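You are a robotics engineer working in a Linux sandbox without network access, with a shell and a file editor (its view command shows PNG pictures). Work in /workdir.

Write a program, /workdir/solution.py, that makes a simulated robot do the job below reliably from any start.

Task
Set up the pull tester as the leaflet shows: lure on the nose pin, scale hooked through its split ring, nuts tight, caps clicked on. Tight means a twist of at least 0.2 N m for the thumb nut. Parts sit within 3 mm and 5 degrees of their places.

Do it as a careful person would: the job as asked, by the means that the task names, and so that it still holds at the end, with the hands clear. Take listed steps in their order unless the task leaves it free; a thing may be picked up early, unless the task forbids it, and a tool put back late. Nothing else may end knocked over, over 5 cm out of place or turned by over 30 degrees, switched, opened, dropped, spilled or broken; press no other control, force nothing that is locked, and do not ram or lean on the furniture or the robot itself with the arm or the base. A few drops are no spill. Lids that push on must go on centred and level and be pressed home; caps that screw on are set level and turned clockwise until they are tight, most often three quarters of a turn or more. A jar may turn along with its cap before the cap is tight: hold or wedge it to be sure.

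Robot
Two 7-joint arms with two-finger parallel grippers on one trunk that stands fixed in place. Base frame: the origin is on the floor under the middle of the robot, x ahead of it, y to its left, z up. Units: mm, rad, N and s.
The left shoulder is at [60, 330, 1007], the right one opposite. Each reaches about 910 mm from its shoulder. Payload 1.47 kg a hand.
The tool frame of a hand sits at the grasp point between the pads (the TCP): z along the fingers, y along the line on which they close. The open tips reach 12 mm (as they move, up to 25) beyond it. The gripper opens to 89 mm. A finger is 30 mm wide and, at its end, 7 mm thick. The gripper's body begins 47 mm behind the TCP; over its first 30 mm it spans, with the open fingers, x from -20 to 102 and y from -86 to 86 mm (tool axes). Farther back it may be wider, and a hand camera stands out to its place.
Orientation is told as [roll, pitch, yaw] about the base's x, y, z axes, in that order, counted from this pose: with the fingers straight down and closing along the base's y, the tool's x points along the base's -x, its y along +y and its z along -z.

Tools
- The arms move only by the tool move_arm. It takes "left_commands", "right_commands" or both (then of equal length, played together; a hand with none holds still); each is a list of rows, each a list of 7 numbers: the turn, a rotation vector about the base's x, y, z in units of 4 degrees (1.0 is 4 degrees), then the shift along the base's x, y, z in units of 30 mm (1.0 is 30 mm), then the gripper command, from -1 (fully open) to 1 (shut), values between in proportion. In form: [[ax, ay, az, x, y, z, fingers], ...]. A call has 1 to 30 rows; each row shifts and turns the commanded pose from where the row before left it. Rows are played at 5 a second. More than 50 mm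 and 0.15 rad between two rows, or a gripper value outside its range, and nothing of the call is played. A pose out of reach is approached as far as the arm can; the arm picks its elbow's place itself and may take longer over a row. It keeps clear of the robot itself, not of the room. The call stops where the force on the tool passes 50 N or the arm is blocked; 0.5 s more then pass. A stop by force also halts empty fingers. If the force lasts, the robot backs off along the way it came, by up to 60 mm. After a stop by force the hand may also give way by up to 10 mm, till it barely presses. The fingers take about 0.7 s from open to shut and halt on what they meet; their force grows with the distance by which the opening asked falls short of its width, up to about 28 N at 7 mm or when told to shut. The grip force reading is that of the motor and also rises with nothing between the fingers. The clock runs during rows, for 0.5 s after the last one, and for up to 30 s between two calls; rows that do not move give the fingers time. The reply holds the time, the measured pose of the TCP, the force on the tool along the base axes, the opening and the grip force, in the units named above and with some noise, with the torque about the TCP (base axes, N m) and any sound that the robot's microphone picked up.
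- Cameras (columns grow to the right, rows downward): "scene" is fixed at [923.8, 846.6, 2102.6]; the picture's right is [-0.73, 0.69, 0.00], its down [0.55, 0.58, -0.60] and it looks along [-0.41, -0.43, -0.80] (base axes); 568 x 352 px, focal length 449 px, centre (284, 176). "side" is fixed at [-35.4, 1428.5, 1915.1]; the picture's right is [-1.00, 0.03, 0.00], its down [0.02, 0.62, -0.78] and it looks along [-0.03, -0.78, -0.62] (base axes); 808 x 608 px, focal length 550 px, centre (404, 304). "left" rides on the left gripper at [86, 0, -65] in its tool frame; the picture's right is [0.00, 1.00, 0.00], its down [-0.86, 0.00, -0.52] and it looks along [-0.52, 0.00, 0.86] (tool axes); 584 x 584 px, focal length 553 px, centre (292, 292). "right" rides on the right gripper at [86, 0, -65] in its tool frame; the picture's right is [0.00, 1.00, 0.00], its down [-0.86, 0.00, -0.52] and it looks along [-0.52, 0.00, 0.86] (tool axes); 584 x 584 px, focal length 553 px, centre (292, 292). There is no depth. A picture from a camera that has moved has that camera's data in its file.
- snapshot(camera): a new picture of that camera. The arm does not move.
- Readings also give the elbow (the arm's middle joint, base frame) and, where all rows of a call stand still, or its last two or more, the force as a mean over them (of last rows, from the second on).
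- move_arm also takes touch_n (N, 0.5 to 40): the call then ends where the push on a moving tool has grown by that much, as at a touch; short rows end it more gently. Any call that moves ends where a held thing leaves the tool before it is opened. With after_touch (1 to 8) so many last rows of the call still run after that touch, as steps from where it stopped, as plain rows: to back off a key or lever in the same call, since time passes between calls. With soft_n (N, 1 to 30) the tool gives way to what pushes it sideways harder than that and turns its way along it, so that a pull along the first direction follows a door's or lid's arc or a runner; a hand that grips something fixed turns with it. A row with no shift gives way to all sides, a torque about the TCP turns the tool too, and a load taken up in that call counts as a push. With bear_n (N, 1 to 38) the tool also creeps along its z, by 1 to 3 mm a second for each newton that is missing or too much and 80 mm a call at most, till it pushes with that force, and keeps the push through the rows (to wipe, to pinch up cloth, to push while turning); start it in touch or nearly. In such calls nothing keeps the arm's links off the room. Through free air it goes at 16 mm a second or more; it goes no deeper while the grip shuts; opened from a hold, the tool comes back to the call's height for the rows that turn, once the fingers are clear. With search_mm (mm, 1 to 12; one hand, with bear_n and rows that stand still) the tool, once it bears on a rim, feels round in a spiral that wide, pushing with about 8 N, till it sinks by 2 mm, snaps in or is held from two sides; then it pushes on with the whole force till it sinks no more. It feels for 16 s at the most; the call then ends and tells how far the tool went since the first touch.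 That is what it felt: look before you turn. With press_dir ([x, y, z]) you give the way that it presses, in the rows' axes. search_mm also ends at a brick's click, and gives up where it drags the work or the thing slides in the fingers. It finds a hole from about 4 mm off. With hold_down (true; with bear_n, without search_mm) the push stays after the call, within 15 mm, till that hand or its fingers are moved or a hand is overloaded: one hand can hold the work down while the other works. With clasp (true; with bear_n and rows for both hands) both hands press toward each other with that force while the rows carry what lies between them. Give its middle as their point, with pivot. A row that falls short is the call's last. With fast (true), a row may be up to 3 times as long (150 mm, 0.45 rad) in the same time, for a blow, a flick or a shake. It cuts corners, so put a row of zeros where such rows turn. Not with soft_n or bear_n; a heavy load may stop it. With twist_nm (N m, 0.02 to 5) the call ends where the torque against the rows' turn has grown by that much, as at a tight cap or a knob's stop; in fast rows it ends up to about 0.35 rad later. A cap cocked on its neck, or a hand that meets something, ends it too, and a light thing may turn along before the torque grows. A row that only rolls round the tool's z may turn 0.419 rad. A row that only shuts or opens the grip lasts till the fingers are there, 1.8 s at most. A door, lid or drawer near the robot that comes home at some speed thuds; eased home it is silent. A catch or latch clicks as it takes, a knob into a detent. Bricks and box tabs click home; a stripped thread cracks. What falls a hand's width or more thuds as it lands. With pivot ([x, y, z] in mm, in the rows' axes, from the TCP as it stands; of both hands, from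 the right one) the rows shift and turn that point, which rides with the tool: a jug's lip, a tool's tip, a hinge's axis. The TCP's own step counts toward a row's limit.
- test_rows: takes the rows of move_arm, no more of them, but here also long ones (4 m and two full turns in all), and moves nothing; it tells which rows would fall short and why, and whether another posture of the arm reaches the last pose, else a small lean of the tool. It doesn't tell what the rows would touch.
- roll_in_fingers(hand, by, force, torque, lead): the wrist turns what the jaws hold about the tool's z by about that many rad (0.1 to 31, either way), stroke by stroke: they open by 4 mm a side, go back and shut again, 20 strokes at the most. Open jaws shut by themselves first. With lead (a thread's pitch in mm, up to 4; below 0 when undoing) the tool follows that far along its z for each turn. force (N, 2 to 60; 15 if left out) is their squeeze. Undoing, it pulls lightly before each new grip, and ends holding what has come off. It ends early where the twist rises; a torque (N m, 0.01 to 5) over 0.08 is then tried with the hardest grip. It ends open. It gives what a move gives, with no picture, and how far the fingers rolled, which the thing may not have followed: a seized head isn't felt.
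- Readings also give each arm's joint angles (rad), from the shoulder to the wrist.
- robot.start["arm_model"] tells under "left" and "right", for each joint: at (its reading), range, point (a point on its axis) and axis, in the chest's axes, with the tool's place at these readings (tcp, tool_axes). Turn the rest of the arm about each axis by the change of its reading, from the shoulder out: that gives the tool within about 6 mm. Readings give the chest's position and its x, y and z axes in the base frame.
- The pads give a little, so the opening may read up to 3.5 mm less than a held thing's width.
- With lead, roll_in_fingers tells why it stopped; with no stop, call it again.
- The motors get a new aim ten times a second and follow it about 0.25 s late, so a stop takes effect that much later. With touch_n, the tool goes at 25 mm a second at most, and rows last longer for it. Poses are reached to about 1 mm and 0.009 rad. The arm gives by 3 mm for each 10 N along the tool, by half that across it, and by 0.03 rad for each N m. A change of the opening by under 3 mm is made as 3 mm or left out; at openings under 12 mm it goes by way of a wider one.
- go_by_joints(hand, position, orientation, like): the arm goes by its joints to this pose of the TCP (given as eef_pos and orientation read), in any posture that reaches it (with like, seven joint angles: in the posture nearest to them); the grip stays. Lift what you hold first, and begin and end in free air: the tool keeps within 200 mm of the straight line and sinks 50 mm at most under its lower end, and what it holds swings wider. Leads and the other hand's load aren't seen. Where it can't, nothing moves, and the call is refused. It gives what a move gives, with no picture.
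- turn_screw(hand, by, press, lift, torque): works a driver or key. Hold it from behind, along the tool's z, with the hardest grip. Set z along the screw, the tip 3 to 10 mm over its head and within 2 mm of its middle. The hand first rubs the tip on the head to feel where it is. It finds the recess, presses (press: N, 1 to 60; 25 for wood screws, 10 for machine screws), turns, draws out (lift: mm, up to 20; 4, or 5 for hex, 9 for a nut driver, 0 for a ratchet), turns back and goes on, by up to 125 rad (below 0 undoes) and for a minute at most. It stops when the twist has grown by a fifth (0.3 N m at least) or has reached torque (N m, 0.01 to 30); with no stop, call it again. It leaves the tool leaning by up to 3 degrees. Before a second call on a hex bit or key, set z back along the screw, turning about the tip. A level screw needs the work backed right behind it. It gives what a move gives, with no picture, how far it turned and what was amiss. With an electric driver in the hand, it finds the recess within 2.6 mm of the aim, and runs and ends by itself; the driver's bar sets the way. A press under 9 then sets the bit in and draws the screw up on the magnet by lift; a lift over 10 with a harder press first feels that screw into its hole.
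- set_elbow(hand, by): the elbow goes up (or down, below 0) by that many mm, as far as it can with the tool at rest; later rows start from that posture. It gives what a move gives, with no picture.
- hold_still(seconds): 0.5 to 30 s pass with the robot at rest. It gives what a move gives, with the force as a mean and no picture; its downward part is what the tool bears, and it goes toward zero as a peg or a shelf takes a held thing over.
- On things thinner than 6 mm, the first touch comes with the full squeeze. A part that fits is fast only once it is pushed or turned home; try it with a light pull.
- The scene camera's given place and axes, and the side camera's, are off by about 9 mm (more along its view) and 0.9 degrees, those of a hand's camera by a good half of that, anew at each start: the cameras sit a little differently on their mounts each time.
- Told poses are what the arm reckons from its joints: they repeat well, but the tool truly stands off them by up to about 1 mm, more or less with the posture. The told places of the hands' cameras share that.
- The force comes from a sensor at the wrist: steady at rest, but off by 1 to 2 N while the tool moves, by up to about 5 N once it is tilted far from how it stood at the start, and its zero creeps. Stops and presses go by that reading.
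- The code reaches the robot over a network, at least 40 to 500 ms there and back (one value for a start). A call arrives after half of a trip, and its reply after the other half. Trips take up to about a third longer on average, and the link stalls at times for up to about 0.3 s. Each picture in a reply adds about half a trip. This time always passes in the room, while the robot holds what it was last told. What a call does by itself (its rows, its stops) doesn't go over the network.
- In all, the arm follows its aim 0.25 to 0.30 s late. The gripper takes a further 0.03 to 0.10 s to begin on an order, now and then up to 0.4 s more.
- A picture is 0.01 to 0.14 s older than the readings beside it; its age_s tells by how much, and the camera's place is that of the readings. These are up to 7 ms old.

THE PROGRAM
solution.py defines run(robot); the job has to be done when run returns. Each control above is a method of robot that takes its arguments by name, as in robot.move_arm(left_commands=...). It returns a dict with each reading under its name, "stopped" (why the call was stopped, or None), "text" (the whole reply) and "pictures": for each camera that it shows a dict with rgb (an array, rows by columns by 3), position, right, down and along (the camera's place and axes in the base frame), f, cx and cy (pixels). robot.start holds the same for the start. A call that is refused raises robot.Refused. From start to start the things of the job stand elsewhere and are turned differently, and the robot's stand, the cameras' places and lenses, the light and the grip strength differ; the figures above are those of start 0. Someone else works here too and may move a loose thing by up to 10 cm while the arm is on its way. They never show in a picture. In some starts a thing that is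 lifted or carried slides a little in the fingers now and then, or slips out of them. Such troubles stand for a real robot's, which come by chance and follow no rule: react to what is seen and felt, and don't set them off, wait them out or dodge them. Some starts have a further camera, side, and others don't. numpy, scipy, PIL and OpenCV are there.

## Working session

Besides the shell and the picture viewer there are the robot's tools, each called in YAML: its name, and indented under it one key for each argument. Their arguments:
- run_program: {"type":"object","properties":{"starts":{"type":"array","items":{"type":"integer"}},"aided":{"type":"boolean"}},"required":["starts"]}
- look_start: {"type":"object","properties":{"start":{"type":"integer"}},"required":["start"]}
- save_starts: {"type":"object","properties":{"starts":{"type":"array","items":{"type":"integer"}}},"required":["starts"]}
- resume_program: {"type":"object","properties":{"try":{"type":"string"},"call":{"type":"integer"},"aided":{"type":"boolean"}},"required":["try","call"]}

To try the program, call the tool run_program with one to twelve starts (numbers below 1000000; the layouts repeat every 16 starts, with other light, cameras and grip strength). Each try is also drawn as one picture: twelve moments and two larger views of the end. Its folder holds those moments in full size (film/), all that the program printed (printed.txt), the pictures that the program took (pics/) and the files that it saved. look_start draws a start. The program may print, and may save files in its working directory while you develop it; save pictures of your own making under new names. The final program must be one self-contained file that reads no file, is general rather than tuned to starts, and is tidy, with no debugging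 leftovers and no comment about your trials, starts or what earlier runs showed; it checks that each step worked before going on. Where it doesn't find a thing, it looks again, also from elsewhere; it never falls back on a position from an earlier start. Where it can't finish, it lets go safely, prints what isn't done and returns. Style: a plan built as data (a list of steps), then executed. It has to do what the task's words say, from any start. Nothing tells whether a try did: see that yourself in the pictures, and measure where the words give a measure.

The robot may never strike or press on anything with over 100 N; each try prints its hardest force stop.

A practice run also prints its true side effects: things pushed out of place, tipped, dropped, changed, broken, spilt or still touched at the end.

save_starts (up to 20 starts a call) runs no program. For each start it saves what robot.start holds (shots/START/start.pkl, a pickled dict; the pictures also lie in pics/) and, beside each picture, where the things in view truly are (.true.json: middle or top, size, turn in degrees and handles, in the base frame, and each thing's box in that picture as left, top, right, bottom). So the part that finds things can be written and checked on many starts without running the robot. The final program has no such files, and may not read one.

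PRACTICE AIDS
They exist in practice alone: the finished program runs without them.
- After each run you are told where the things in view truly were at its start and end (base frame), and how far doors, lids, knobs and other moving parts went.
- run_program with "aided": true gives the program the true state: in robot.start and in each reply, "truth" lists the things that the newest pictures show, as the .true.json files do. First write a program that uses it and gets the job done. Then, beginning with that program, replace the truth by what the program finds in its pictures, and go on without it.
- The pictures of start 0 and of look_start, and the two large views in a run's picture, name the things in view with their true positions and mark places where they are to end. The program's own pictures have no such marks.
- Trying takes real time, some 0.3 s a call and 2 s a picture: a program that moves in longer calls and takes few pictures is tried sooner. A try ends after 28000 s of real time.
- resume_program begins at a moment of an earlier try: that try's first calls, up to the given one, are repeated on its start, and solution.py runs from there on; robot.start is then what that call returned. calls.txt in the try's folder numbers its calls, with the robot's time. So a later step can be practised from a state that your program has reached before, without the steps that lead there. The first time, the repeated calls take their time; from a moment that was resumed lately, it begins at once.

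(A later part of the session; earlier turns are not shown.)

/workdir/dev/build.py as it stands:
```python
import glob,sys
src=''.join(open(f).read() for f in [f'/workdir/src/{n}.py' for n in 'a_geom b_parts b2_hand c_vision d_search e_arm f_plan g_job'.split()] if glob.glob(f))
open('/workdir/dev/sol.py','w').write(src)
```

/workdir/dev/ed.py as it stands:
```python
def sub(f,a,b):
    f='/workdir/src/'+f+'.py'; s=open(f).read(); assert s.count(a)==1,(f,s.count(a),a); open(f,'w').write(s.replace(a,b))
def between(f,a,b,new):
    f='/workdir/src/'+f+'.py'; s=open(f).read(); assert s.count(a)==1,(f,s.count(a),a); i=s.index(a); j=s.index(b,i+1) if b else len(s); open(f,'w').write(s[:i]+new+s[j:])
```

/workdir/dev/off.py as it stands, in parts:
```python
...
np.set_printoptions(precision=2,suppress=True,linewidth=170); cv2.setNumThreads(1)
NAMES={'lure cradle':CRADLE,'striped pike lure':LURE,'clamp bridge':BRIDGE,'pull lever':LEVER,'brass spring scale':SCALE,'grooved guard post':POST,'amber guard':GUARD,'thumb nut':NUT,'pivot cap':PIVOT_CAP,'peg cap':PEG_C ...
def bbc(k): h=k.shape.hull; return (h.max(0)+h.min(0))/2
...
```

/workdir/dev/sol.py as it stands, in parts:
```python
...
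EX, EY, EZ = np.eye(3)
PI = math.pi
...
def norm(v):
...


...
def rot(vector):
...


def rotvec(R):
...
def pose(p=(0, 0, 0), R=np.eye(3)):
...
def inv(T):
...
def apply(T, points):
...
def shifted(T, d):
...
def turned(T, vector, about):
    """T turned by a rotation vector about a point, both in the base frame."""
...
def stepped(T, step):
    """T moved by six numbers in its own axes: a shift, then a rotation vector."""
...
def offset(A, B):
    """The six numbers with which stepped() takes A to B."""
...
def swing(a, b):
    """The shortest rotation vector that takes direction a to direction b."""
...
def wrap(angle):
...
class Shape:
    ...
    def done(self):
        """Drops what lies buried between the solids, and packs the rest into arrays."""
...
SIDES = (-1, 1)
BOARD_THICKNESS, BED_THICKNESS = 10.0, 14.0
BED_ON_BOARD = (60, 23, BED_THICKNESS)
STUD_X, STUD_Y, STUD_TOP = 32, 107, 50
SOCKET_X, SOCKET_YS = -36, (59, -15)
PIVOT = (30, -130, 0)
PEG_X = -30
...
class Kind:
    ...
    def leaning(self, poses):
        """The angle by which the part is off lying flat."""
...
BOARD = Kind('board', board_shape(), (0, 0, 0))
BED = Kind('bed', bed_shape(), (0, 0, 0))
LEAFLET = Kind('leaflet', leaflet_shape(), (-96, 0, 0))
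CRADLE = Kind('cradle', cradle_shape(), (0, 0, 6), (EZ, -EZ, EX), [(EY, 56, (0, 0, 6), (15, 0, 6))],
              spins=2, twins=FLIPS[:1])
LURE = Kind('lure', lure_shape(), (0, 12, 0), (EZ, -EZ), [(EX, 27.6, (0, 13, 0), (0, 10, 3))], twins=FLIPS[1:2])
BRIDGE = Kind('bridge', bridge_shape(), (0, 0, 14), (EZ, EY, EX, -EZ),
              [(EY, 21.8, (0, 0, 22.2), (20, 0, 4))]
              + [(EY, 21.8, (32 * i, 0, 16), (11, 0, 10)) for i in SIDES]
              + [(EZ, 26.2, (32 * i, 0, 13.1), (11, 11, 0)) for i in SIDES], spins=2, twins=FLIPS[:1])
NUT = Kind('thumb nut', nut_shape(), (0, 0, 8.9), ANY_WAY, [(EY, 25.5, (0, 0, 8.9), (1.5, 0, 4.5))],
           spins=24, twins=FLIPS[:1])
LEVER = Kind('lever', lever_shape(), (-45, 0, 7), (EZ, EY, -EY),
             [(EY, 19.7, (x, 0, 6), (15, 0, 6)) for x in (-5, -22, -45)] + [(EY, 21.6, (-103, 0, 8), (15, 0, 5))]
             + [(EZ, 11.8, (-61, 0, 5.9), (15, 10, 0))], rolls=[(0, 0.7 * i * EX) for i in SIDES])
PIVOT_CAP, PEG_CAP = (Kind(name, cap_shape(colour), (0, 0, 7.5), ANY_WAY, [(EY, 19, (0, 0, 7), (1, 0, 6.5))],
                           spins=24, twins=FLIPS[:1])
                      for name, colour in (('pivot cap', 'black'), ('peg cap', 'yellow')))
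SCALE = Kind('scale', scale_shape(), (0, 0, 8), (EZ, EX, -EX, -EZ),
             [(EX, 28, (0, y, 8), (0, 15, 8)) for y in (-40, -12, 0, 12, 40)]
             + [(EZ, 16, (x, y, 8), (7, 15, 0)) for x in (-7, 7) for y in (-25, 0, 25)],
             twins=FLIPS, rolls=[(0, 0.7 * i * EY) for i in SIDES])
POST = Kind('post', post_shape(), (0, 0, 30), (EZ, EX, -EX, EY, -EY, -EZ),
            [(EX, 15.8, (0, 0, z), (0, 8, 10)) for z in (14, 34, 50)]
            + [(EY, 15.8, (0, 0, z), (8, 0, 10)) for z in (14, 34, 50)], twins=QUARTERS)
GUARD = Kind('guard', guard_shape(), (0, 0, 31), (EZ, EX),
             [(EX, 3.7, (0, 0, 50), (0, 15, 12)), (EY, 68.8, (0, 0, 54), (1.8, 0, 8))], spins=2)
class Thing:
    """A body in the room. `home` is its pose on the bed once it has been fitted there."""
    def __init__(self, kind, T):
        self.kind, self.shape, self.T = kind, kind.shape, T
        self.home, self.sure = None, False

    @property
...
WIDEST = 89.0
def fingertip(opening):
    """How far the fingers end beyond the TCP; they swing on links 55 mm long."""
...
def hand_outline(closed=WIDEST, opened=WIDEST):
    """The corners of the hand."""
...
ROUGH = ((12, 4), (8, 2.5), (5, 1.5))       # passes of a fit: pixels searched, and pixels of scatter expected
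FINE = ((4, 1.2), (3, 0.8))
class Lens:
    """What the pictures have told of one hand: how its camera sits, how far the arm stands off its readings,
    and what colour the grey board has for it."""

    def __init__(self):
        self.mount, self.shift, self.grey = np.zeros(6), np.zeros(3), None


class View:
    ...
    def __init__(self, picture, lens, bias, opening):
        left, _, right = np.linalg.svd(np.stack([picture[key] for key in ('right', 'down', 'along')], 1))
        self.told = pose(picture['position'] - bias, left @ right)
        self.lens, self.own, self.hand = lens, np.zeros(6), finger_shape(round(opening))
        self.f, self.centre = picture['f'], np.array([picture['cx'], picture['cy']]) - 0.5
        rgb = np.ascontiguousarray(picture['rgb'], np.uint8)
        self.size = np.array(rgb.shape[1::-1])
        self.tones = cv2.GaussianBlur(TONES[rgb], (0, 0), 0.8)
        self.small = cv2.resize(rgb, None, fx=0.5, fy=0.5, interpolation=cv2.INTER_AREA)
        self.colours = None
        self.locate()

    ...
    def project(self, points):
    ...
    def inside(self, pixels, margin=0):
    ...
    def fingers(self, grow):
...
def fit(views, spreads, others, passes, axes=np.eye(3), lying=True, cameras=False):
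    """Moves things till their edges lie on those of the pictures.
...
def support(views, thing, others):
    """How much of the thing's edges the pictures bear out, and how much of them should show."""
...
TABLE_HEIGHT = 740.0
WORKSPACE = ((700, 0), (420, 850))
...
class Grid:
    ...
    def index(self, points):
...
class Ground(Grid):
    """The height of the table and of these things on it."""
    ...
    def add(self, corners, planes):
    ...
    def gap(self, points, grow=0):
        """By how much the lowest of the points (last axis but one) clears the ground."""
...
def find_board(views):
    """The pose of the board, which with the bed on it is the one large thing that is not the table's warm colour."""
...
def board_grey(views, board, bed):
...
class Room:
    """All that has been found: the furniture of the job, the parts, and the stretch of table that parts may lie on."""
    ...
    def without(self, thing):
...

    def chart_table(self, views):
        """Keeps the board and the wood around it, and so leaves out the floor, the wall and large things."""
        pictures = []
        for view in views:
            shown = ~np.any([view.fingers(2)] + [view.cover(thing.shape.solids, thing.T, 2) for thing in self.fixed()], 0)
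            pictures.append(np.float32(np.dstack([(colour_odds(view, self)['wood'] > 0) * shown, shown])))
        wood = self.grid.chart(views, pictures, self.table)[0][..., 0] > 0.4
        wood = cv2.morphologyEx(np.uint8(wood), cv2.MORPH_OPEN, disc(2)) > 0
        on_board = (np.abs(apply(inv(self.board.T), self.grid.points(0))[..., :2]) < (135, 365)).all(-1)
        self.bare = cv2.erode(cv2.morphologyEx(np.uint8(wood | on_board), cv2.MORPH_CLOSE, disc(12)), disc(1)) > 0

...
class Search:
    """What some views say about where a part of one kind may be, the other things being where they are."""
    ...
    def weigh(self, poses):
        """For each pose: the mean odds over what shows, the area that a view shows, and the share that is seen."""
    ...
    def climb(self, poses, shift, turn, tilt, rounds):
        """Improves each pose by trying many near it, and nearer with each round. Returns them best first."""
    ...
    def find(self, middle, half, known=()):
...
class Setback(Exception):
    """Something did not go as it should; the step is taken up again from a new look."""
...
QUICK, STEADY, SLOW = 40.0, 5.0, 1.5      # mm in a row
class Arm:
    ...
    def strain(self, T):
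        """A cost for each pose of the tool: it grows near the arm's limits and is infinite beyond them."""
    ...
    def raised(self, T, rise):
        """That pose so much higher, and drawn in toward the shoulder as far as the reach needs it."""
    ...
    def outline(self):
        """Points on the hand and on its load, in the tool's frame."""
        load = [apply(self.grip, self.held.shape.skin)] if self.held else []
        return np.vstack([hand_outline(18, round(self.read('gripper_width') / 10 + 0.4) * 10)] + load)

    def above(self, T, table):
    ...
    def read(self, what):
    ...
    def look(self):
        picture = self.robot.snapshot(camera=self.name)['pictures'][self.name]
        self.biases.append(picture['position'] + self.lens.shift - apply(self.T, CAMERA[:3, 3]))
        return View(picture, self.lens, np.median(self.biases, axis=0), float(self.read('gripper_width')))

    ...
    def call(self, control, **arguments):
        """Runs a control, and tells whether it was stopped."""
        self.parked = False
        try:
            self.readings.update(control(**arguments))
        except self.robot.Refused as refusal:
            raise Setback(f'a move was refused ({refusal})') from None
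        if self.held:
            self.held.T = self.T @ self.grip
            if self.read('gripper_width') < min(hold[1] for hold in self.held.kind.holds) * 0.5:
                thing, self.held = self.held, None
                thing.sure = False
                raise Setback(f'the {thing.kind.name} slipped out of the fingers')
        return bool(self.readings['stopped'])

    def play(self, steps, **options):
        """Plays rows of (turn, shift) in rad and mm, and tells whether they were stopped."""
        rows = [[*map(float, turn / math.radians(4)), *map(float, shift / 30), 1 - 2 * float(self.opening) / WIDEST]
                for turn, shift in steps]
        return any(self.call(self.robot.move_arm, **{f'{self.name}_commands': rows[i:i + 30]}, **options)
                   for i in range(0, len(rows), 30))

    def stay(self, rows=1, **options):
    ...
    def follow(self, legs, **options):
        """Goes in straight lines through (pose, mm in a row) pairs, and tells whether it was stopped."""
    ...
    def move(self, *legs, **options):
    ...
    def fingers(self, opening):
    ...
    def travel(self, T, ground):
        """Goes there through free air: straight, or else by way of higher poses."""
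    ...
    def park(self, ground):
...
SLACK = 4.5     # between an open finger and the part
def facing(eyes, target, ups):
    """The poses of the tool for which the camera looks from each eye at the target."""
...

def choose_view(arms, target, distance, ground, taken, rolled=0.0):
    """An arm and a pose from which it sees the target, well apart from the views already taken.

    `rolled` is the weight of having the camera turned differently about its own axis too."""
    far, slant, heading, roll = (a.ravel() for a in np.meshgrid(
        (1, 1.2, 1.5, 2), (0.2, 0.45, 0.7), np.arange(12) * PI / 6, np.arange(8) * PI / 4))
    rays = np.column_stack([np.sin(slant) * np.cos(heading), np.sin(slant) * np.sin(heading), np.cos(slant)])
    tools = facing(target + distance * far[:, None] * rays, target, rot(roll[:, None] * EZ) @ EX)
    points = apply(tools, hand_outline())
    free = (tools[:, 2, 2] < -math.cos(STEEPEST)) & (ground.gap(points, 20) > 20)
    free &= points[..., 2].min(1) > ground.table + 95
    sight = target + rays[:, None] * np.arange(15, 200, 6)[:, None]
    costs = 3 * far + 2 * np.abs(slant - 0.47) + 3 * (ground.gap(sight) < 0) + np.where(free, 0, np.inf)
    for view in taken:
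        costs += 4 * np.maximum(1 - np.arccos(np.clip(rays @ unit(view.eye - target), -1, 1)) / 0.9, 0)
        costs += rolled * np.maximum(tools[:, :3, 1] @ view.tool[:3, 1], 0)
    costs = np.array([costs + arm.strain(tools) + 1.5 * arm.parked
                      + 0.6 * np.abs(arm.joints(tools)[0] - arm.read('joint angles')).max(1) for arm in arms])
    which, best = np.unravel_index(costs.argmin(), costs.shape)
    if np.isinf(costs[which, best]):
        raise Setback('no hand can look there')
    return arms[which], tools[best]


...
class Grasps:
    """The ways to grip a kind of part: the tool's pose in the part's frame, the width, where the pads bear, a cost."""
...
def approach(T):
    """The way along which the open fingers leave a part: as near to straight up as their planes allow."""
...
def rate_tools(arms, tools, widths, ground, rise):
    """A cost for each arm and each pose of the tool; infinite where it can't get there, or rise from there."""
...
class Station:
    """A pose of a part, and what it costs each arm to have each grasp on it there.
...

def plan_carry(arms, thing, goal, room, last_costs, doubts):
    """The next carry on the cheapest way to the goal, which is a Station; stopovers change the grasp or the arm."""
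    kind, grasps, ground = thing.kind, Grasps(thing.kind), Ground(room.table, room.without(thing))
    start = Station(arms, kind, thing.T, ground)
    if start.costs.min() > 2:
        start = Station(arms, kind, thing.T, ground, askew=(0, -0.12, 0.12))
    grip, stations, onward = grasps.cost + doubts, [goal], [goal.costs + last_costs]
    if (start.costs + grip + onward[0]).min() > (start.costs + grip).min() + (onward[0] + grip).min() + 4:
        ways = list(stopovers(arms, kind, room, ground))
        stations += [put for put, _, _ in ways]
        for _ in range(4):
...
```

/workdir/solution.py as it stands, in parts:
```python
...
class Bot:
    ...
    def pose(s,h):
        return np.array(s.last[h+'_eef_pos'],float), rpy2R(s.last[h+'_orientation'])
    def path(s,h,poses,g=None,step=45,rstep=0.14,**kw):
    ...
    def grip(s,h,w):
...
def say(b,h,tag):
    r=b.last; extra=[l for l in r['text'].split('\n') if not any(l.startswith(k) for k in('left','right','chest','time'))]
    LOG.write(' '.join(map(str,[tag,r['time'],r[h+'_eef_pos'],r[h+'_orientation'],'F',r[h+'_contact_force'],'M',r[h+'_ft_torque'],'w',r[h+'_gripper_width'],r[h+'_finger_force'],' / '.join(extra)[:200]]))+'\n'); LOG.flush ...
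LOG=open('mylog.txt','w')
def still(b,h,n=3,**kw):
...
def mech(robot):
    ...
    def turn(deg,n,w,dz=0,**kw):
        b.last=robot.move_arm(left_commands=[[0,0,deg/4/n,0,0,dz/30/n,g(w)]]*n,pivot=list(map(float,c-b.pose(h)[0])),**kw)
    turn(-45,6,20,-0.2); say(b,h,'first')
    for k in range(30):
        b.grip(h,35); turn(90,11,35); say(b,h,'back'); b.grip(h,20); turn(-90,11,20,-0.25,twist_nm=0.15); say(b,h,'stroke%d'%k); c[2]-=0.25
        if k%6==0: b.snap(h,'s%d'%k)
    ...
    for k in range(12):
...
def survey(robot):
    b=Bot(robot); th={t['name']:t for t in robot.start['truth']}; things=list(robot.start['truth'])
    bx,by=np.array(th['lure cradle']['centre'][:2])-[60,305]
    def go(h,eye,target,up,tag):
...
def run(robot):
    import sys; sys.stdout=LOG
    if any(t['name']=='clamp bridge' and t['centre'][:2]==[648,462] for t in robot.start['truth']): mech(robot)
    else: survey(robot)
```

View /workdir/pics/m.png

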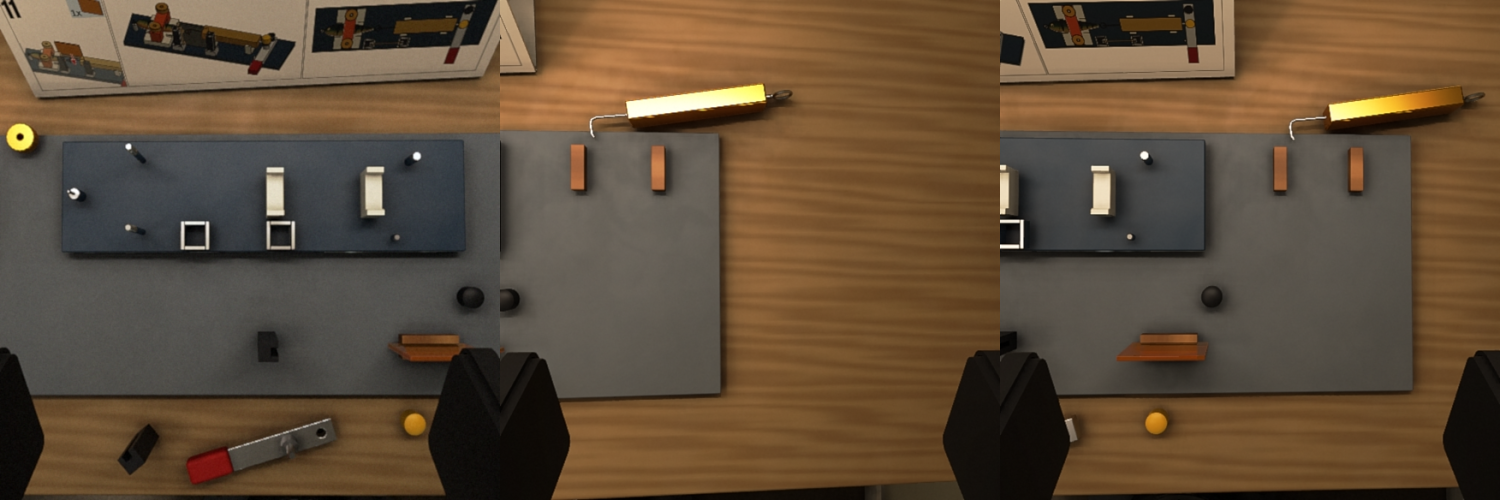

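```bash
cd /workdir/src; cat > g_job.py <<'E'


# ---------------------------------------------------------------------------
# The job
# ---------------------------------------------------------------------------

class Step:
    """One picture of the leaflet: a part, and its place in the bed's frame.

    entry: how high over its place the part can first touch what it goes onto;
    push: the force with which it is felt into its holes and pushed home (none for parts that are only laid in);
    mates: (earlier step, point) pairs, for a part that goes onto others, however those have come to sit;
    thread: how far it still has to be screwed down once it is on."""

    def __init__(self, name, kind, place, turn=0.0, entry=0.0, push=0, mates=(), thread=0.0):
        self.name, self.kind, self.place = name, kind, pose(place, rot(turn * EZ))
        self.entry, self.push, self.mates, self.thread = entry, push, mates, thread


PLAN = [
    Step('cradle', CRADLE, (0, STUD_Y, 0), entry=50, push=8),
    Step('lure', LURE, (0, 104, 21), entry=9),
    Step('bridge', BRIDGE, (0, STUD_Y, 12), entry=38, push=8),
    Step('far nut', NUT, (STUD_X, STUD_Y, 38), entry=12, push=8, thread=6.4),
    Step('near nut', NUT, (-STUD_X, STUD_Y, 38), entry=12, push=8, thread=6.4),
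    Step('lever', LEVER, PIVOT, turn=0.015, entry=21.5, push=8),
    Step('pivot cap', PIVOT_CAP, (*PIVOT[:2], 12), entry=10, push=28),
    Step('scale', SCALE, (0, -51, 18.2), entry=17),
    Step('peg cap', PEG_CAP, (0, -130.45, 31), entry=11, push=28, mates=[('lever', (PEG_X, 0, 0))]),
    Step('left post', POST, (SOCKET_X, SOCKET_YS[0] + 0.3, 0), entry=13, push=8),
    Step('right post', POST, (SOCKET_X, SOCKET_YS[1] - 0.3, 0), turn=PI, entry=13, push=8),
    Step('guard', GUARD, (SOCKET_X, 22, 14), entry=46, push=8,
         mates=[('left post', (0, -4, 0)), ('right post', (0, -4, 0))]),
]
STEPS = {step.name: step for step in PLAN}
SEARCH_ORDER = (CRADLE, SCALE, LEVER, BRIDGE, LURE, GUARD, POST, NUT, PEG_CAP, PIVOT_CAP)
TRIES = 12
TIGHT = 0.3         # N m
PITCH = 1.0         # mm


class Job:
    def __init__(self, robot):
        readings = dict(robot.start)
        self.arms = [Arm(robot, name, readings) for name in ('left', 'right')]
        self.room, self.parts, self.tight = None, {}, set()
        self.random = np.random.default_rng(0)

    # -- looking

    def ground(self, without=None):
        return Ground(self.room.table, self.room.without(without)) if self.room else Ground(TABLE_HEIGHT, [])

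    def use(self, arm):
        for other in self.arms:
            if other is not arm:
                other.park(self.ground())
        return arm

    def view_from(self, arm, T):
        if arm.opening < WIDEST:
            arm.fingers(WIDEST)
        self.use(arm).travel(T, self.ground())
        return arm.look()

    def sweep(self, shift):
        """Pictures of the whole table from above."""
        views = []
        for arm in self.arms:
            for x, y in ((620, 490), (700, 350), (620, 210), (700, 70)):
                eye = np.array([x, y * arm.side, TABLE_HEIGHT + 450]) + shift
                T = facing(eye, eye + (15, 0.1 * eye[1], -450), EX)
                if np.isfinite(arm.strain(T)):
                    views.append(self.view_from(arm, T))
        return views

    def close_views(self, target, distance, count, taken=(), arms=None, rolled=0.0, without=None):
        views = list(taken)
        for _ in range(count):
            choice = choose_view(arms or self.arms, target, distance, self.ground(), self.ground(without), views, rolled)
            views.append(self.view_from(*choice))
        return views

    def survey(self):
        """Finds board, bed and leaflet, learns how the hands' cameras sit, and finds the parts."""
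        views = []
        for shift in SWEEPS:
            views += self.sweep(shift)
            found = find_board(views)
            if found is not None:
                break
        else:
            raise Setback('the board is not to be seen')
        board, bed = Thing(BOARD, found), Thing(BED, found @ pose(BED_ON_BOARD))
        spreads = dict.fromkeys((board, bed), [3, 3, 3, 1e-4, 1e-4, 0.02])
        fit(views, spreads, [board, bed], ((20, 8), (14, 5)), cameras=True)
        for arm in self.arms:
            arm.lens.grey = board_grey([view for view in views if view.lens is arm.lens], board, bed)
        self.room = Room(board, bed)
        self.room.add_leaflet(views)
        close = []
        for arm in self.arms[::-1]:
            close += self.close_views(apply(bed.T, (0, 70 * arm.side, 5)), 245, 4, arms=[arm], rolled=3)
        fit(views + close, spreads, self.room.things, ((20, 6),) + ROUGH + FINE, cameras=True)
        self.room.level()
        for view in views:
            view.colours = None
        self.room.chart_table(views)
        self.gather(views)

    def missing(self):
        kinds = [step.kind for step in PLAN]
        for thing in self.room.things:
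            if thing.kind in kinds:
                kinds.remove(thing.kind)
        return sorted(kinds, key=SEARCH_ORDER.index)

    def gather(self, views, middle=WORKSPACE[0], half=WORKSPACE[1]):
        """Adds the missing parts that these views show."""
        for kind in self.missing():
            thing = Search(kind, views, self.room, self.room.things).find(middle, half)
            if thing:
                self.room.things.append(thing)

    def refit_bed(self, views):
        bed = self.room.bed
        if sum(view.inside(view.project(apply(bed.T, bed.shape.skin))).mean() for view in views) > 0.1 * len(views):
            fit(views, {bed: [0.8, 0.8, 0.1, 1e-4, 1e-4, 0.005]}, self.room.things, ROUGH + FINE)
            for thing in self.room.things:
                if thing.home is not None:
                    thing.T = bed.T @ thing.home

    def refit(self, thing, views, middle, half):
        """Brings a part's pose up to date, and tells whether the views show it."""
        search = Search(thing.kind, views, self.room, self.room.without(thing))
        found = search.find(middle, half, [thing.T] if search.weigh(thing.T)[2] > 0.3 else [])
        if found:
            thing.T, thing.views = found.T, views
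        return bool(found)

    def inspect(self, thing):
        """Looks closely at a part and at what lies round it; a part that is no longer there is forgotten."""
        middle, distance = thing.middle, max(205, 2.5 * norm(thing.shape.hull - thing.kind.middle).max())
        views = self.close_views(middle, distance, 2, without=thing)
        self.refit_bed(views)
        if not self.refit(thing, views, middle, (50, 50)):
            views = self.close_views(middle, 330, 1, views, without=thing)
            if not self.refit(thing, views, middle, (150, 150)):
                self.room.things.remove(thing)
            return False
        for other in self.room.loose():
            if other is not thing and norm(other.middle - middle) < 130 + other.shape.radius:
                odds, _, seen = Search(other.kind, views, self.room, self.room.without(other)).weigh(other.T)
                if seen > 0.7 and (odds < 0.3 or not other.views) and not self.refit(other, views, other.middle, (40, 40)):
                    self.room.things.remove(other)
        self.gather(views, middle, (170, 170))
        return norm(thing.middle - middle) < 45

    def locate(self, step):
        """The part for this step, seen closely just now."""
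        sweeps = list(SWEEPS)
        for _ in range(8):
            if self.parts.get(step.name) not in self.room.things:
                goal = apply(self.room.bed.T, step.place[:3, 3])
                self.parts[step.name] = min((thing for thing in self.room.loose() if thing.kind is step.kind),
                                            key=lambda thing: norm(thing.middle - goal), default=None)
            if self.parts[step.name]:
                if self.inspect(self.parts[step.name]):
                    return self.parts[step.name]
            elif sweeps:
                self.gather(self.sweep(sweeps.pop(0)))
        raise Setback(f'the {step.kind.name} is not to be found')

    def check_load(self, arm):
        """Sees where the bed is, and how the part sits in the fingers."""
        view, thing = arm.look(), arm.held
        thing.T = view.tool @ arm.grip
        thing.T = find_in_hand(view, thing, self.room.without(thing))
        self.refit_bed([view])
        arm.grip = inv(view.tool) @ thing.T
        thing.T = arm.T @ arm.grip

    # -- places

    def place(self, step, T=None):
        """Where the part is to end; of the turns about its axis that are all the same, the one nearest to T."""
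        goal = self.room.bed.T @ step.place
        if step.mates:
            meant = np.array([apply(self.room.bed.T @ STEPS[name].place, point) for name, point in step.mates])
            actual = np.array([apply(self.parts[name].T, point) for name, point in step.mates])
            if len(meant) > 1:
                goal = turned(goal, swing(meant[1] - meant[0], actual[1] - actual[0]) * EZ, goal[:3, 3])
            goal = shifted(goal, (actual - meant).mean(0) * (1, 1, 0))
        if T is not None:
            D = inv(goal) @ T
            turn, period = math.atan2(D[1, 0] - D[0, 1], D[0, 0] + D[1, 1]), 2 * PI / len(step.kind.spins)
            goal = goal @ pose(R=rot((turn if step.kind.round else round(turn / period) * period) * EZ))
        return goal

    def sits(self, thing, step, proud=0.0, slack=1.0):
        """Whether the part is in its place, or at most so many mm above it."""
        goal = self.place(step, thing.T)
        shift = thing.middle - apply(goal, thing.kind.middle)
        turn = offset(goal, thing.T)[3:] * ((1, 0.4, 1) if thing.kind is LURE else 1)
        return norm(shift[:2]) < 2.3 * slack and -2 < shift[2] < proud + 1.5 * slack and norm(turn) < 0.07 * slack

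    # -- handling

    def rise(self, arm):
        clear = shifted(arm.T, 25 * (EZ if arm.held else approach(arm.T)))
        arm.move((clear, STEADY), (arm.above(clear, self.room.table), QUICK / 2))

    def descend(self, arm, T, height):
        """Goes over a pose of the tool, and down to this height above it."""
        hover = arm.raised(T, height)
        self.use(arm).travel(arm.above(hover, self.room.table), self.ground(arm.held))
        arm.move((hover, QUICK), touch_n=6)

    def pick(self, thing, carry):
        arm, thing.T = carry.arm, carry.start
        relative = inv(carry.start) @ carry.tool
        tips = apply(carry.tool, hand_outline(carry.width, carry.width)[:16])[:, 2].min()
        self.descend(arm, shifted(carry.tool, 20 * approach(carry.tool)),
                     max(apply(thing.T, thing.shape.hull)[:, 2].max() - tips, 10))
        view = arm.look()
        if not confirm(thing, view, self.room):
            raise Setback(f'the {thing.kind.name} is no longer where it was')
        tool = thing.T @ relative
        arm.fingers(carry.width + 2 * SLACK)
        arm.follow([(shifted(tool, 20 * approach(tool)), STEADY), (shifted(tool, 4 * approach(tool)), STEADY),
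                    (tool, SLOW)], touch_n=5)
        if norm(arm.T[:3, 3] - tool[:3, 3]) > 2.5:
            raise Setback(f'the fingers did not get round the {thing.kind.name}')
        arm.fingers(0)
        if not -4 < arm.read('gripper_width') - carry.width < 2.5:
            arm.fingers(carry.width + 2 * SLACK)
            raise Setback(f'the fingers did not close on the {thing.kind.name}')
        slid = offset(np.eye(4), inv(arm.T) @ thing.T @ carry.grasp) * (1, 0, 1, 0, 1, 0)
        arm.held, arm.grip = thing, stepped(np.eye(4), slid) @ inv(carry.grasp)

    def let_go(self, arm, width):
        arm.held = None
        arm.fingers(width + 2 * SLACK)

    def set_down(self, arm, T):
        self.descend(arm, T @ inv(arm.grip), 20)
        self.check_load(arm)
        tool = T @ inv(arm.grip)
        arm.follow([(shifted(tool, 15 * EZ), STEADY), (shifted(tool, 4 * EZ), STEADY), (shifted(tool, -3 * EZ), SLOW)],
                   touch_n=3)

    def seat(self, arm, step, end):
        thing = arm.held
        self.descend(arm, end @ inv(arm.grip), step.entry + 8)
        for _ in range(4):
            self.check_load(arm)
            tool = self.place(step, thing.T) @ inv(arm.grip)
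            far_off = norm(arm.T[:2, 3] - tool[:2, 3]) > 4
            arm.move((shifted(tool, (step.entry + 5) * EZ), STEADY), touch_n=6)
            if far_off:
                continue
            heights = [(step.entry + 1.5, 2), (step.entry - 3, SLOW), (min(step.thread + 3, step.entry - 3), STEADY),
                       (step.thread - 1.5, SLOW)]
            arm.follow([(shifted(tool, height * EZ), pace) for height, pace in heights], touch_n=4)
            if step.push > 8 or (step.push and arm.T[2, 3] > tool[2, 3] + step.thread + 1):
                arm.stay(3, bear_n=step.push, search_mm=4, press_dir=[0, 0, -1])
            arm.stay()
            self.check_load(arm)
            if self.sits(thing, step, step.thread, 1.4):
                return
            arm.move((shifted(arm.T, (tool[2, 3] + step.entry + 8 - arm.T[2, 3]) * EZ), STEADY))
        raise Setback(f'the {step.name} does not go into its place')

    def bring(self, thing, step, doubt):
        """Carries the part to its place, or to the next stopover on the way there."""
        grasps = Grasps(step.kind)
        goal = Station(self.arms, step.kind, self.place(step), self.ground(thing), step.entry + 8)
        leverage = norm(grasps.spot[:, :2]) / 12 * bool(step.push)
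        doubts = doubt * self.random.random((len(self.arms), len(grasps.T)))
        carry = plan_carry(self.arms, thing, goal, self.room, leverage, doubts)
        arm = carry.arm
        try:
            self.pick(thing, carry)
            self.rise(arm)
            if carry.last:
                self.seat(arm, step, carry.end)
            else:
                self.set_down(arm, carry.end)
        except Setback:
            if arm.held:
                self.rise(arm)
                self.set_down(arm, carry.start)
            raise
        finally:
            self.let_go(arm, carry.width)
            self.rise(arm)

    def screw(self, nut, step):
        """Turns the nut down in strokes with a light grip, then tightens it with a firm one."""
        place = self.place(step)
        arm, grasp, first, last = plan_strokes(self.arms, place, self.ground(nut))
        width = NUT.holds[0][1]

        def arc(start, end, pace):
            angles = np.linspace(start, end, 2 + int(abs(end - start) / 0.135))[1:]
            return [(place @ pose(-(angle - first) / 2 / PI * -PITCH * EZ, rot(angle * EZ)) @ grasp, pace) for angle in angles]

        def twist():
            arm.stay(3)
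            return (arm.read('ft_torque') + np.cross(arm.T[:3, 3] - place[:3, 3], arm.read('contact_force')) / 1000)[2]

        def angle():
            D = inv(place) @ arm.T @ inv(grasp)
            return (first + last) / 2 + wrap(math.atan2(D[1, 0], D[0, 0]) - (first + last) / 2)

        start = place @ pose(R=rot(first * EZ)) @ grasp
        self.descend(arm, start, 35)
        try:
            arm.fingers(width + 2 * SLACK)
            arm.move((start, STEADY), touch_n=6)
            for _ in range(math.ceil((step.thread / PITCH + 3) * 2 * PI / (first - last))):
                arm.fingers(width - 5)
                resisted = arm.follow(arc(first, last, QUICK), twist_nm=0.12)
                twist()
                arm.fingers(width + 2 * SLACK)
                arm.move(*arc(angle(), first, QUICK))
                if resisted:
                    idle = twist()
                    arm.fingers(0)
                    for _ in range(20):
                        arm.play([(np.array([0, 0, -0.01]), np.zeros(3))])
                        if twist() - idle > TIGHT:
                            self.tight.add(step.name)
                            return
                    arm.fingers(width + 2 * SLACK)
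                    arm.move(*arc(angle(), first, QUICK))
            raise Setback(f'the {step.name} does not get tight')
        finally:
            self.let_go(arm, width)
            self.rise(arm)

    def carry_out(self, step):
        """Works at a step till a close look shows that it is done."""
        setbacks = []
        for _ in range(TRIES):
            try:
                thing = self.locate(step)
                if not self.sits(thing, step, step.thread + 1.5 * bool(step.thread)):
                    self.tight.discard(step.name)
                    self.bring(thing, step, min(len(setbacks), 3))
                elif step.thread and not (step.name in self.tight and self.sits(thing, step)):
                    self.screw(thing, step)
                else:
                    thing.home = inv(self.room.bed.T) @ thing.T
                    return
            except Setback as setback:
                print(f'{step.name}: {setback}')
                setbacks.append(setback)
        raise Setback(f'the {step.name} could not be fitted')

    def finish(self):
        for arm in self.arms:
            arm.park(self.ground())


SWEEPS = [np.array(shift, float) for shift in ((0, 0, 0), (-50, 70, -30), (30, -70, -60))]


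def run(robot):
    job, left = Job(robot), list(PLAN)
    try:
        job.survey()
        while left:
            job.carry_out(left[0])
            left.pop(0)
    except Setback as setback:
        print(f'Stopped: {setback}.')
    job.finish()
    print('Not done: ' + ', '.join(step.name for step in left) if left else 'The pull tester is set up.')
E
cd ../dev; python3 - <<'E'
from ed import *
sub('b_parts',"        self.home, self.sure = None, False\n","        self.home, self.views = None, []\n")
sub('e_arm',"                thing.sure = False\n","")
sub('f_plan',"def choose_view(arms, target, distance, ground, taken, rolled=0.0):","def choose_view(arms, target, distance, ground, in_the_way, taken, rolled):")
sub('f_plan',"3 * (ground.gap(sight) < 0)","3 * (in_the_way.gap(sight) < 0)")
open('/workdir/src/f_plan.py','a').write('''

def plan_strokes(arms, place, ground):
    """An arm and a grasp for turning the nut at this place, and the angles between which they can."""
    grasps, count = Grasps(NUT), len(NUT.spins)
    tools = ((place @ NUT.spins)[:, None] @ grasps.T).reshape(-1, 4, 4)
    costs = rate_tools(arms, tools, np.tile(grasps.width, count), ground, 35).reshape(len(arms), count, -1)
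    spans = np.arange(2, 11)
    totals = np.array([np.max([np.roll(costs, -i, axis=1) for i in range(span + 1)], axis=0) + grasps.cost + 12 / span
                       for span in spans])
    if np.isinf(totals.min()):
        raise Setback('no hand can turn the nut')
    span, arm, last, i = np.unravel_index(totals.argmin(), totals.shape)
    return arms[arm], grasps.T[i], (last + spans[span]) * 2 * PI / count, last * 2 * PI / count
''')
sub('d_search','''    def chart_table(self''','''    def loose(self):
        return [thing for thing in self.things if thing.home is None and thing.kind.holds]

    def level(self):
        """Takes the heights of board, table and leaflet from the bed, whose edges are the sharpest."""
        self.table = self.bed.T[2, 3] - BED_THICKNESS - BOARD_THICKNESS
        for thing in self.without(self.bed):
            thing.T[2, 3] = self.table + BOARD_THICKNESS * (thing is self.board)

    def add_leaflet(self, views):
        behind = self.board.T @ pose([(255, y, -BOARD_THICKNESS) for y in (-120, 0, 120)])
        leaflet = Thing(LEAFLET, Search(LEAFLET, views, self, []).climb(behind, 22, 0.06, 0, 11)[0])
        fit(views, {leaflet: [5, 5, 0.01, 1e-4, 1e-4, 0.03]}, self.things, ROUGH)
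        self.things.append(leaflet)

    def chart_table(self''')
open('/workdir/src/d_search.py','a').write('''

def confirm(thing, view, room):
    """Whether one more view shows the part where its earlier views did; if so, it is fitted to them all."""
    others, again = room.without(thing), Thing(thing.kind, thing.T)
    tilt = 0.03 if thing.kind.leaning(thing.T) > 0.02 else 0.002
    fit(thing.views + [view], {again: [1, 1, 0.3, tilt, tilt, 0.02]}, others, ROUGH[1:] + FINE)
    fit([view], {again: [0.5, 0.5, 0.1, 0.002, 0.002, 0.005]}, others, ROUGH[2:] + FINE)
    borne, due = support([view], again, others)
    odds = Search(thing.kind, [view], room, others).weigh(again.T)[0]
    thing.T = again.T
    return odds > 0 and borne > 0.15 * due


def find_in_hand(view, thing, others):
    """The pose of a held part, which may have slid or turned between the pads."""
    axes, pads = view.tool[:3, :3], apply(view.tool, 16 * EZ)
    slides = [(0, 0, 0)] + [(x * i, z * i, turn * i) for x, z, turn in ((4, 0, 0), (0, 4, 0), (0, 0, 0.15)) for i in SIDES]
    free = 0.05 if thing.kind is LURE else 0.008
    found = []
    for x, z, turn in slides:
        guess = Thing(thing.kind, shifted(turned(thing.T, axes @ (0, turn, 0), pads), axes @ (x, 0, z)))
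        fit([view], {guess: [1.5, 0.4, 1.5, free, 0.03, free]}, others, ROUGH + FINE, axes, lying=False)
        borne, due = support([view], guess, others)
        found.append(((borne - 0.2 * due) * (1 if x or z or turn else 1.15), guess.T))
    return max(found, key=operator.itemgetter(0))[1]
''')
E
cat > hooks.py <<'E'


# ===== development hooks =====
import pickle as _pk, time as _tm, sys as _sys, os as _os, traceback as _tb
np.set_printoptions(precision=2, suppress=True, linewidth=200); cv2.setNumThreads(1)
_NAMES={'lure cradle':CRADLE,'striped pike lure':LURE,'clamp bridge':BRIDGE,'pull lever':LEVER,'brass spring scale':SCALE,'grooved guard post':POST,'amber guard':GUARD,'thumb nut':NUT,'pivot cap':PIVOT_CAP,'peg cap':PEG_CAP,'pull tester bed':BED,'tester board':BOARD,'pull tester leaflet':LEAFLET}
_KINDS={k.name:k for k in _NAMES.values()}
class _D: log=None; n=0; t=0; truth=[]; job=None; views=[]; events=[]; depth=0
def _say(*a):
    _D.log.write('%d %.0fs %.0fc '%(_D.n,_D.t,_tm.process_time())+' '*_D.depth+' '.join(map(str,a))+'\n'); _D.log.flush()
def _cmp(th):
    h=th.shape.hull; c=apply(th.T,(h.max(0)+h.min(0))/2); L=[t for t in _D.truth if _NAMES.get(t['name']) is th.kind]
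    tilt=np.degrees(np.arccos(np.clip(th.T[2,2],-1,1))); s='%s at %s tilt %.1f'%(th.kind.name,c.round(1),tilt)
    if not L: return s
    t=min(L,key=lambda t:norm(c-t['centre'])); ax=th.T[:3,1]; dy=(np.degrees(np.arctan2(-ax[1],-ax[0]))-t['yaw']+180)%360-180
    if len(th.kind.spins)==2: dy=(dy+90)%180-90
    if th.kind.round or t['tilt']>60: dy=0
    d=c-t['centre']; bad=norm(d)>2.2 or abs(tilt-t['tilt'])>4 or abs(dy)>3
    return s+' /%s err %s dyaw %.0f'%(t['tilt'],d.round(1),dy)+(' BAD' if bad else '')
class _Robot:
    def __init__(s,r): s.r=r; s.start=r.start; s.Refused=r.Refused
    def __getattr__(s,name):
        def f(**k):
            try: out=getattr(s.r,name)(**k)
            except s.r.Refused as e: _say('REFUSED',name,e); raise
            _D.n+=1; _D.t=out.get('time',_D.t)
            if name=='snapshot':
                _D.truth=out.get('truth') or []; _D.pic=out['pictures'][k['camera']]
            else:
                h=k.get('hand') or ('left' if 'left_commands' in k else 'right'); opt={a:b for a,b in k.items() if a in('touch_n','bear_n','twist_nm')}
                extra=' / '.join(l for l in out['text'].split('\n') if not l.startswith(('left','right','chest','time')))
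                _D.calls.write('%d %s %s %s n%d %s %s %s F%s M%s w%s %s %s\n'%(_D.n,_D.t,name[:2],h[0],len(k.get(h+'_commands',[])),opt or '',out[h+'_eef_pos'],out[h+'_orientation'],out[h+'_contact_force'],out[h+'_ft_torque'],out[h+'_gripper_width'],out[h+'_finger_force'],extra[:330])); _D.calls.flush()
                if 'bear_n' in k or any(w in extra for w in('click','thud','crack','sound','heard')) or (out['stopped'] and not opt): _say('  >',extra[:260])
            return out
        return f
def _state(job):
    r=job.room
    return dict(n=_D.n,lens=[(a.lens.mount.copy(),a.lens.shift.copy(),a.lens.grey,a.biases[:],a.opening) for a in job.arms],tight=set(job.tight),
      things=r and [(t.kind.name,t.T.copy(),t.home) for t in r.things],bare=r and np.packbits(r.bare),table=r and r.table,
      parts={k:r.things.index(t) for k,t in job.parts.items() if t in r.things})
def _restore(job,s):
    for a,(m,sh,g,b,o) in zip(job.arms,s['lens']): a.lens.mount,a.lens.shift,a.lens.grey,a.biases,a.opening=m.copy(),sh.copy(),g,b[:],o
    th=[Thing(_KINDS[k],T.copy()) for k,T,_ in s['things']]
    for t,(_,_,h) in zip(th,s['things']): t.home=h
    job.room=r=Room(th[0],th[1]); r.things=th; r.table=s['table']; r.bare=np.unpackbits(s['bare'])[:r.bare.size].reshape(r.bare.shape)>0
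    job.parts={k:th[i] for k,i in s['parts'].items()}; job.tight=set(s['tight'])
def _event(what,**k):
    _pk.dump(dict(what=what,state=_state(_D.job),truth=_D.truth,**k),_D.ev); _D.ev.flush()
def _wrap(cls,name,before=None,after=None):
    f=getattr(cls,name) if cls else globals()[name]
    def g(*a,**k):
        c=before(*a,**k) if before else None
        out=f(*a,**k)
        if after: after(out,c,*a,**k)
        return out
    setattr(cls,name,g) if cls else globals().__setitem__(name,g)
def _looked(v,c,arm):
    v.n=_D.n; p=_D.pic
    _pk.dump(dict(what='view',n=_D.n,arm=arm.name,pic={k:x for k,x in p.items() if k!='rgb'},png=cv2.imencode('.png',np.ascontiguousarray(p['rgb']))[1],bias=p['position']-v.told[:3,3],w=float(arm.read('gripper_width')),truth=_D.truth),_D.ev); _D.ev.flush()
def _lean(T): return np.degrees(np.arccos(-T[2,2]))*np.sign(T[2,0]+1e-6)
def _err(job,th,step):
    g=job.place(step,th.T); return 'off %s %s'%((th.middle-apply(g,th.kind.middle)).round(1),np.degrees(offset(g,th.T)[3:]).round(1))
def _install():
    _wrap(Arm,'look',after=_looked)
    _wrap(Job,'survey',after=lambda o,c,j:[_say('lens',[np.r_[a.lens.mount[:3],a.lens.mount[3:]*1e3,a.lens.shift].round(1) for a in j.arms],'bed',j.room.bed.T[:3,3],'missing',[k.name for k in j.missing()])])
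    _wrap(Job,'gather',before=lambda j,v,*a:(j.missing() and _event('gather',views=[x.n for x in v],args=a),len(j.room.things))[1],after=lambda o,c,j,*a:[_say('found',t.kind.name,t.middle.round(),'tilt %.0f %.1f/%.2f'%(np.degrees(np.arccos(np.clip(t.T[2,2],-1,1))),t.odds,t.borne)) for t in j.room.things[c:]])
    def step0(j,s): _D.step=s; _event('step',step=s.name); _say('=====',s.name)
    _wrap(Job,'carry_out',before=step0)
    _wrap(Job,'refit',before=lambda j,t,v,m,h:(_event('refit',thing=j.room.things.index(t),views=[x.n for x in v],args=(m,h)),t.middle)[1],after=lambda o,c,j,t,*a:_say('refit',_cmp(t),'moved %.1f'%norm(t.middle-c)) if o else _say('LOST',t.kind.name,c.round()))
    _wrap(Job,'refit_bed',before=lambda j,v:j.room.bed.T.copy(),after=lambda o,c,j,v:norm(offset(c,j.room.bed.T)*[1,1,1,0,0,150])>.6 and _say('bed moved',offset(c,j.room.bed.T)[[0,1,2,5]]*[1,1,1,57],'now',j.room.bed.T[:3,3]))
    _wrap(Job,'locate',after=lambda t,c,j,s:norm(t.middle-apply(j.place(s),t.kind.middle))<20 and _say('sits?',_err(j,t,s)))
    _wrap(None,'plan_carry',before=lambda a,t,*r:_event('plan',thing=_D.job.room.things.index(t),step=_D.step.name),after=lambda c,_,a,t,*r:_say('carry',c.arm.name,'w',c.width,'lean %.0f>%.0f'%(_lean(c.tool),_lean(c.end@c.grasp)),'tip',apply(c.grasp,fingertip(c.width)*EZ).round(1),'last' if c.last else 'via %s tilt %.0f'%(c.end[:3,3].round(),np.degrees(np.arccos(np.clip(c.end[2,2],-1,1))))))
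    _wrap(None,'plan_strokes',after=lambda o,c,*a:_say('strokes',o[0].name,'lean %.0f'%_lean(o[1]),'span %.0f'%np.degrees(o[2]-o[3]),'tip',apply(o[1],fingertip(25)*EZ).round(1)))
    _wrap(None,'confirm',before=lambda t,v,r:(_event('confirm',thing=r.things.index(t),views=[x.n for x in t.views+[v]]),t.T.copy())[1],after=lambda o,c,t,*a:(not o or norm(t.T[:3,3]-c[:3,3])>.7) and _say('confirm',o,(t.T[:3,3]-c[:3,3]).round(1)))
    _wrap(None,'find_in_hand',before=lambda v,t,o:_event('hand',thing=_D.job.room.things.index(t),views=[v.n],step=_D.step.name))
    def load(o,c,j,arm):
        t=arm.held; d=apply(arm.grip,t.kind.middle)-apply(c,t.kind.middle); _say('load slid',d.round(1),np.degrees(rotvec(arm.grip[:3,:3]@c[:3,:3].T)).round(1),_err(j,t,_D.step))
    _wrap(Job,'check_load',before=lambda j,a:a.grip.copy(),after=load)
    init=Setback.__init__
    Setback.__init__=lambda s,*a:(_say('SETBACK',*a),init(s,*a))[1]
_run=run
def run(robot):
    _D.log=open('mylog.txt','w'); _D.calls=open('mycalls.txt','w'); _D.ev=open('events.pkl','wb'); _install()
    init=Job.__init__
    def new(s,r):
        init(s,r); _D.job=s
        if _RESUME:
            st=_pk.loads(_RESUME); _restore(s,st); _D.n=st['n']; s.survey=lambda:None
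            del PLAN[:[x.name for x in PLAN].index(st['step'])]
    Job.__init__=new
    try: _run(_Robot(robot))
    except Exception: _say(_tb.format_exc()); raise
    _say('END')
_RESUME=None
E
cat > mk.py <<'E'
"""mk.py [final | RUN STEP]: writes solution.py"""
import sys,pickle; sys.path.insert(0,'/workdir/dev'); import build
def events(run):
    f=open(f'/workdir/runs/{run}/events.pkl','rb')
    while True:
        try: yield pickle.load(f)
        except Exception: return
if __name__=='__main__':
    src=build.src
    if sys.argv[1:]!=['final']: src+=open('/workdir/dev/hooks.py').read()
    if len(sys.argv)>2:
        e=[e for e in events(sys.argv[1]) if e['what']=='step' and e['step']==sys.argv[2]][0]; st=dict(e['state'],step=sys.argv[2])
        src+='_RESUME=%r\n'%pickle.dumps(st); print('resume at call',st['n'])
    open('/workdir/solution.py','w').write(src); compile(src,'solution.py','exec')
E
python3 mk.py; python3 -m pyflakes sol.py 2>&1 | head; head -5 ../runs/009_start8/calls.txt
```

```text
python3.13: No module named pyflakes
1 4.0 s go_by_joints
2 5.3 s move_arm
3 7.5 s move_arm
4 8.9 s move_arm
5 10.5 s move_arm
```

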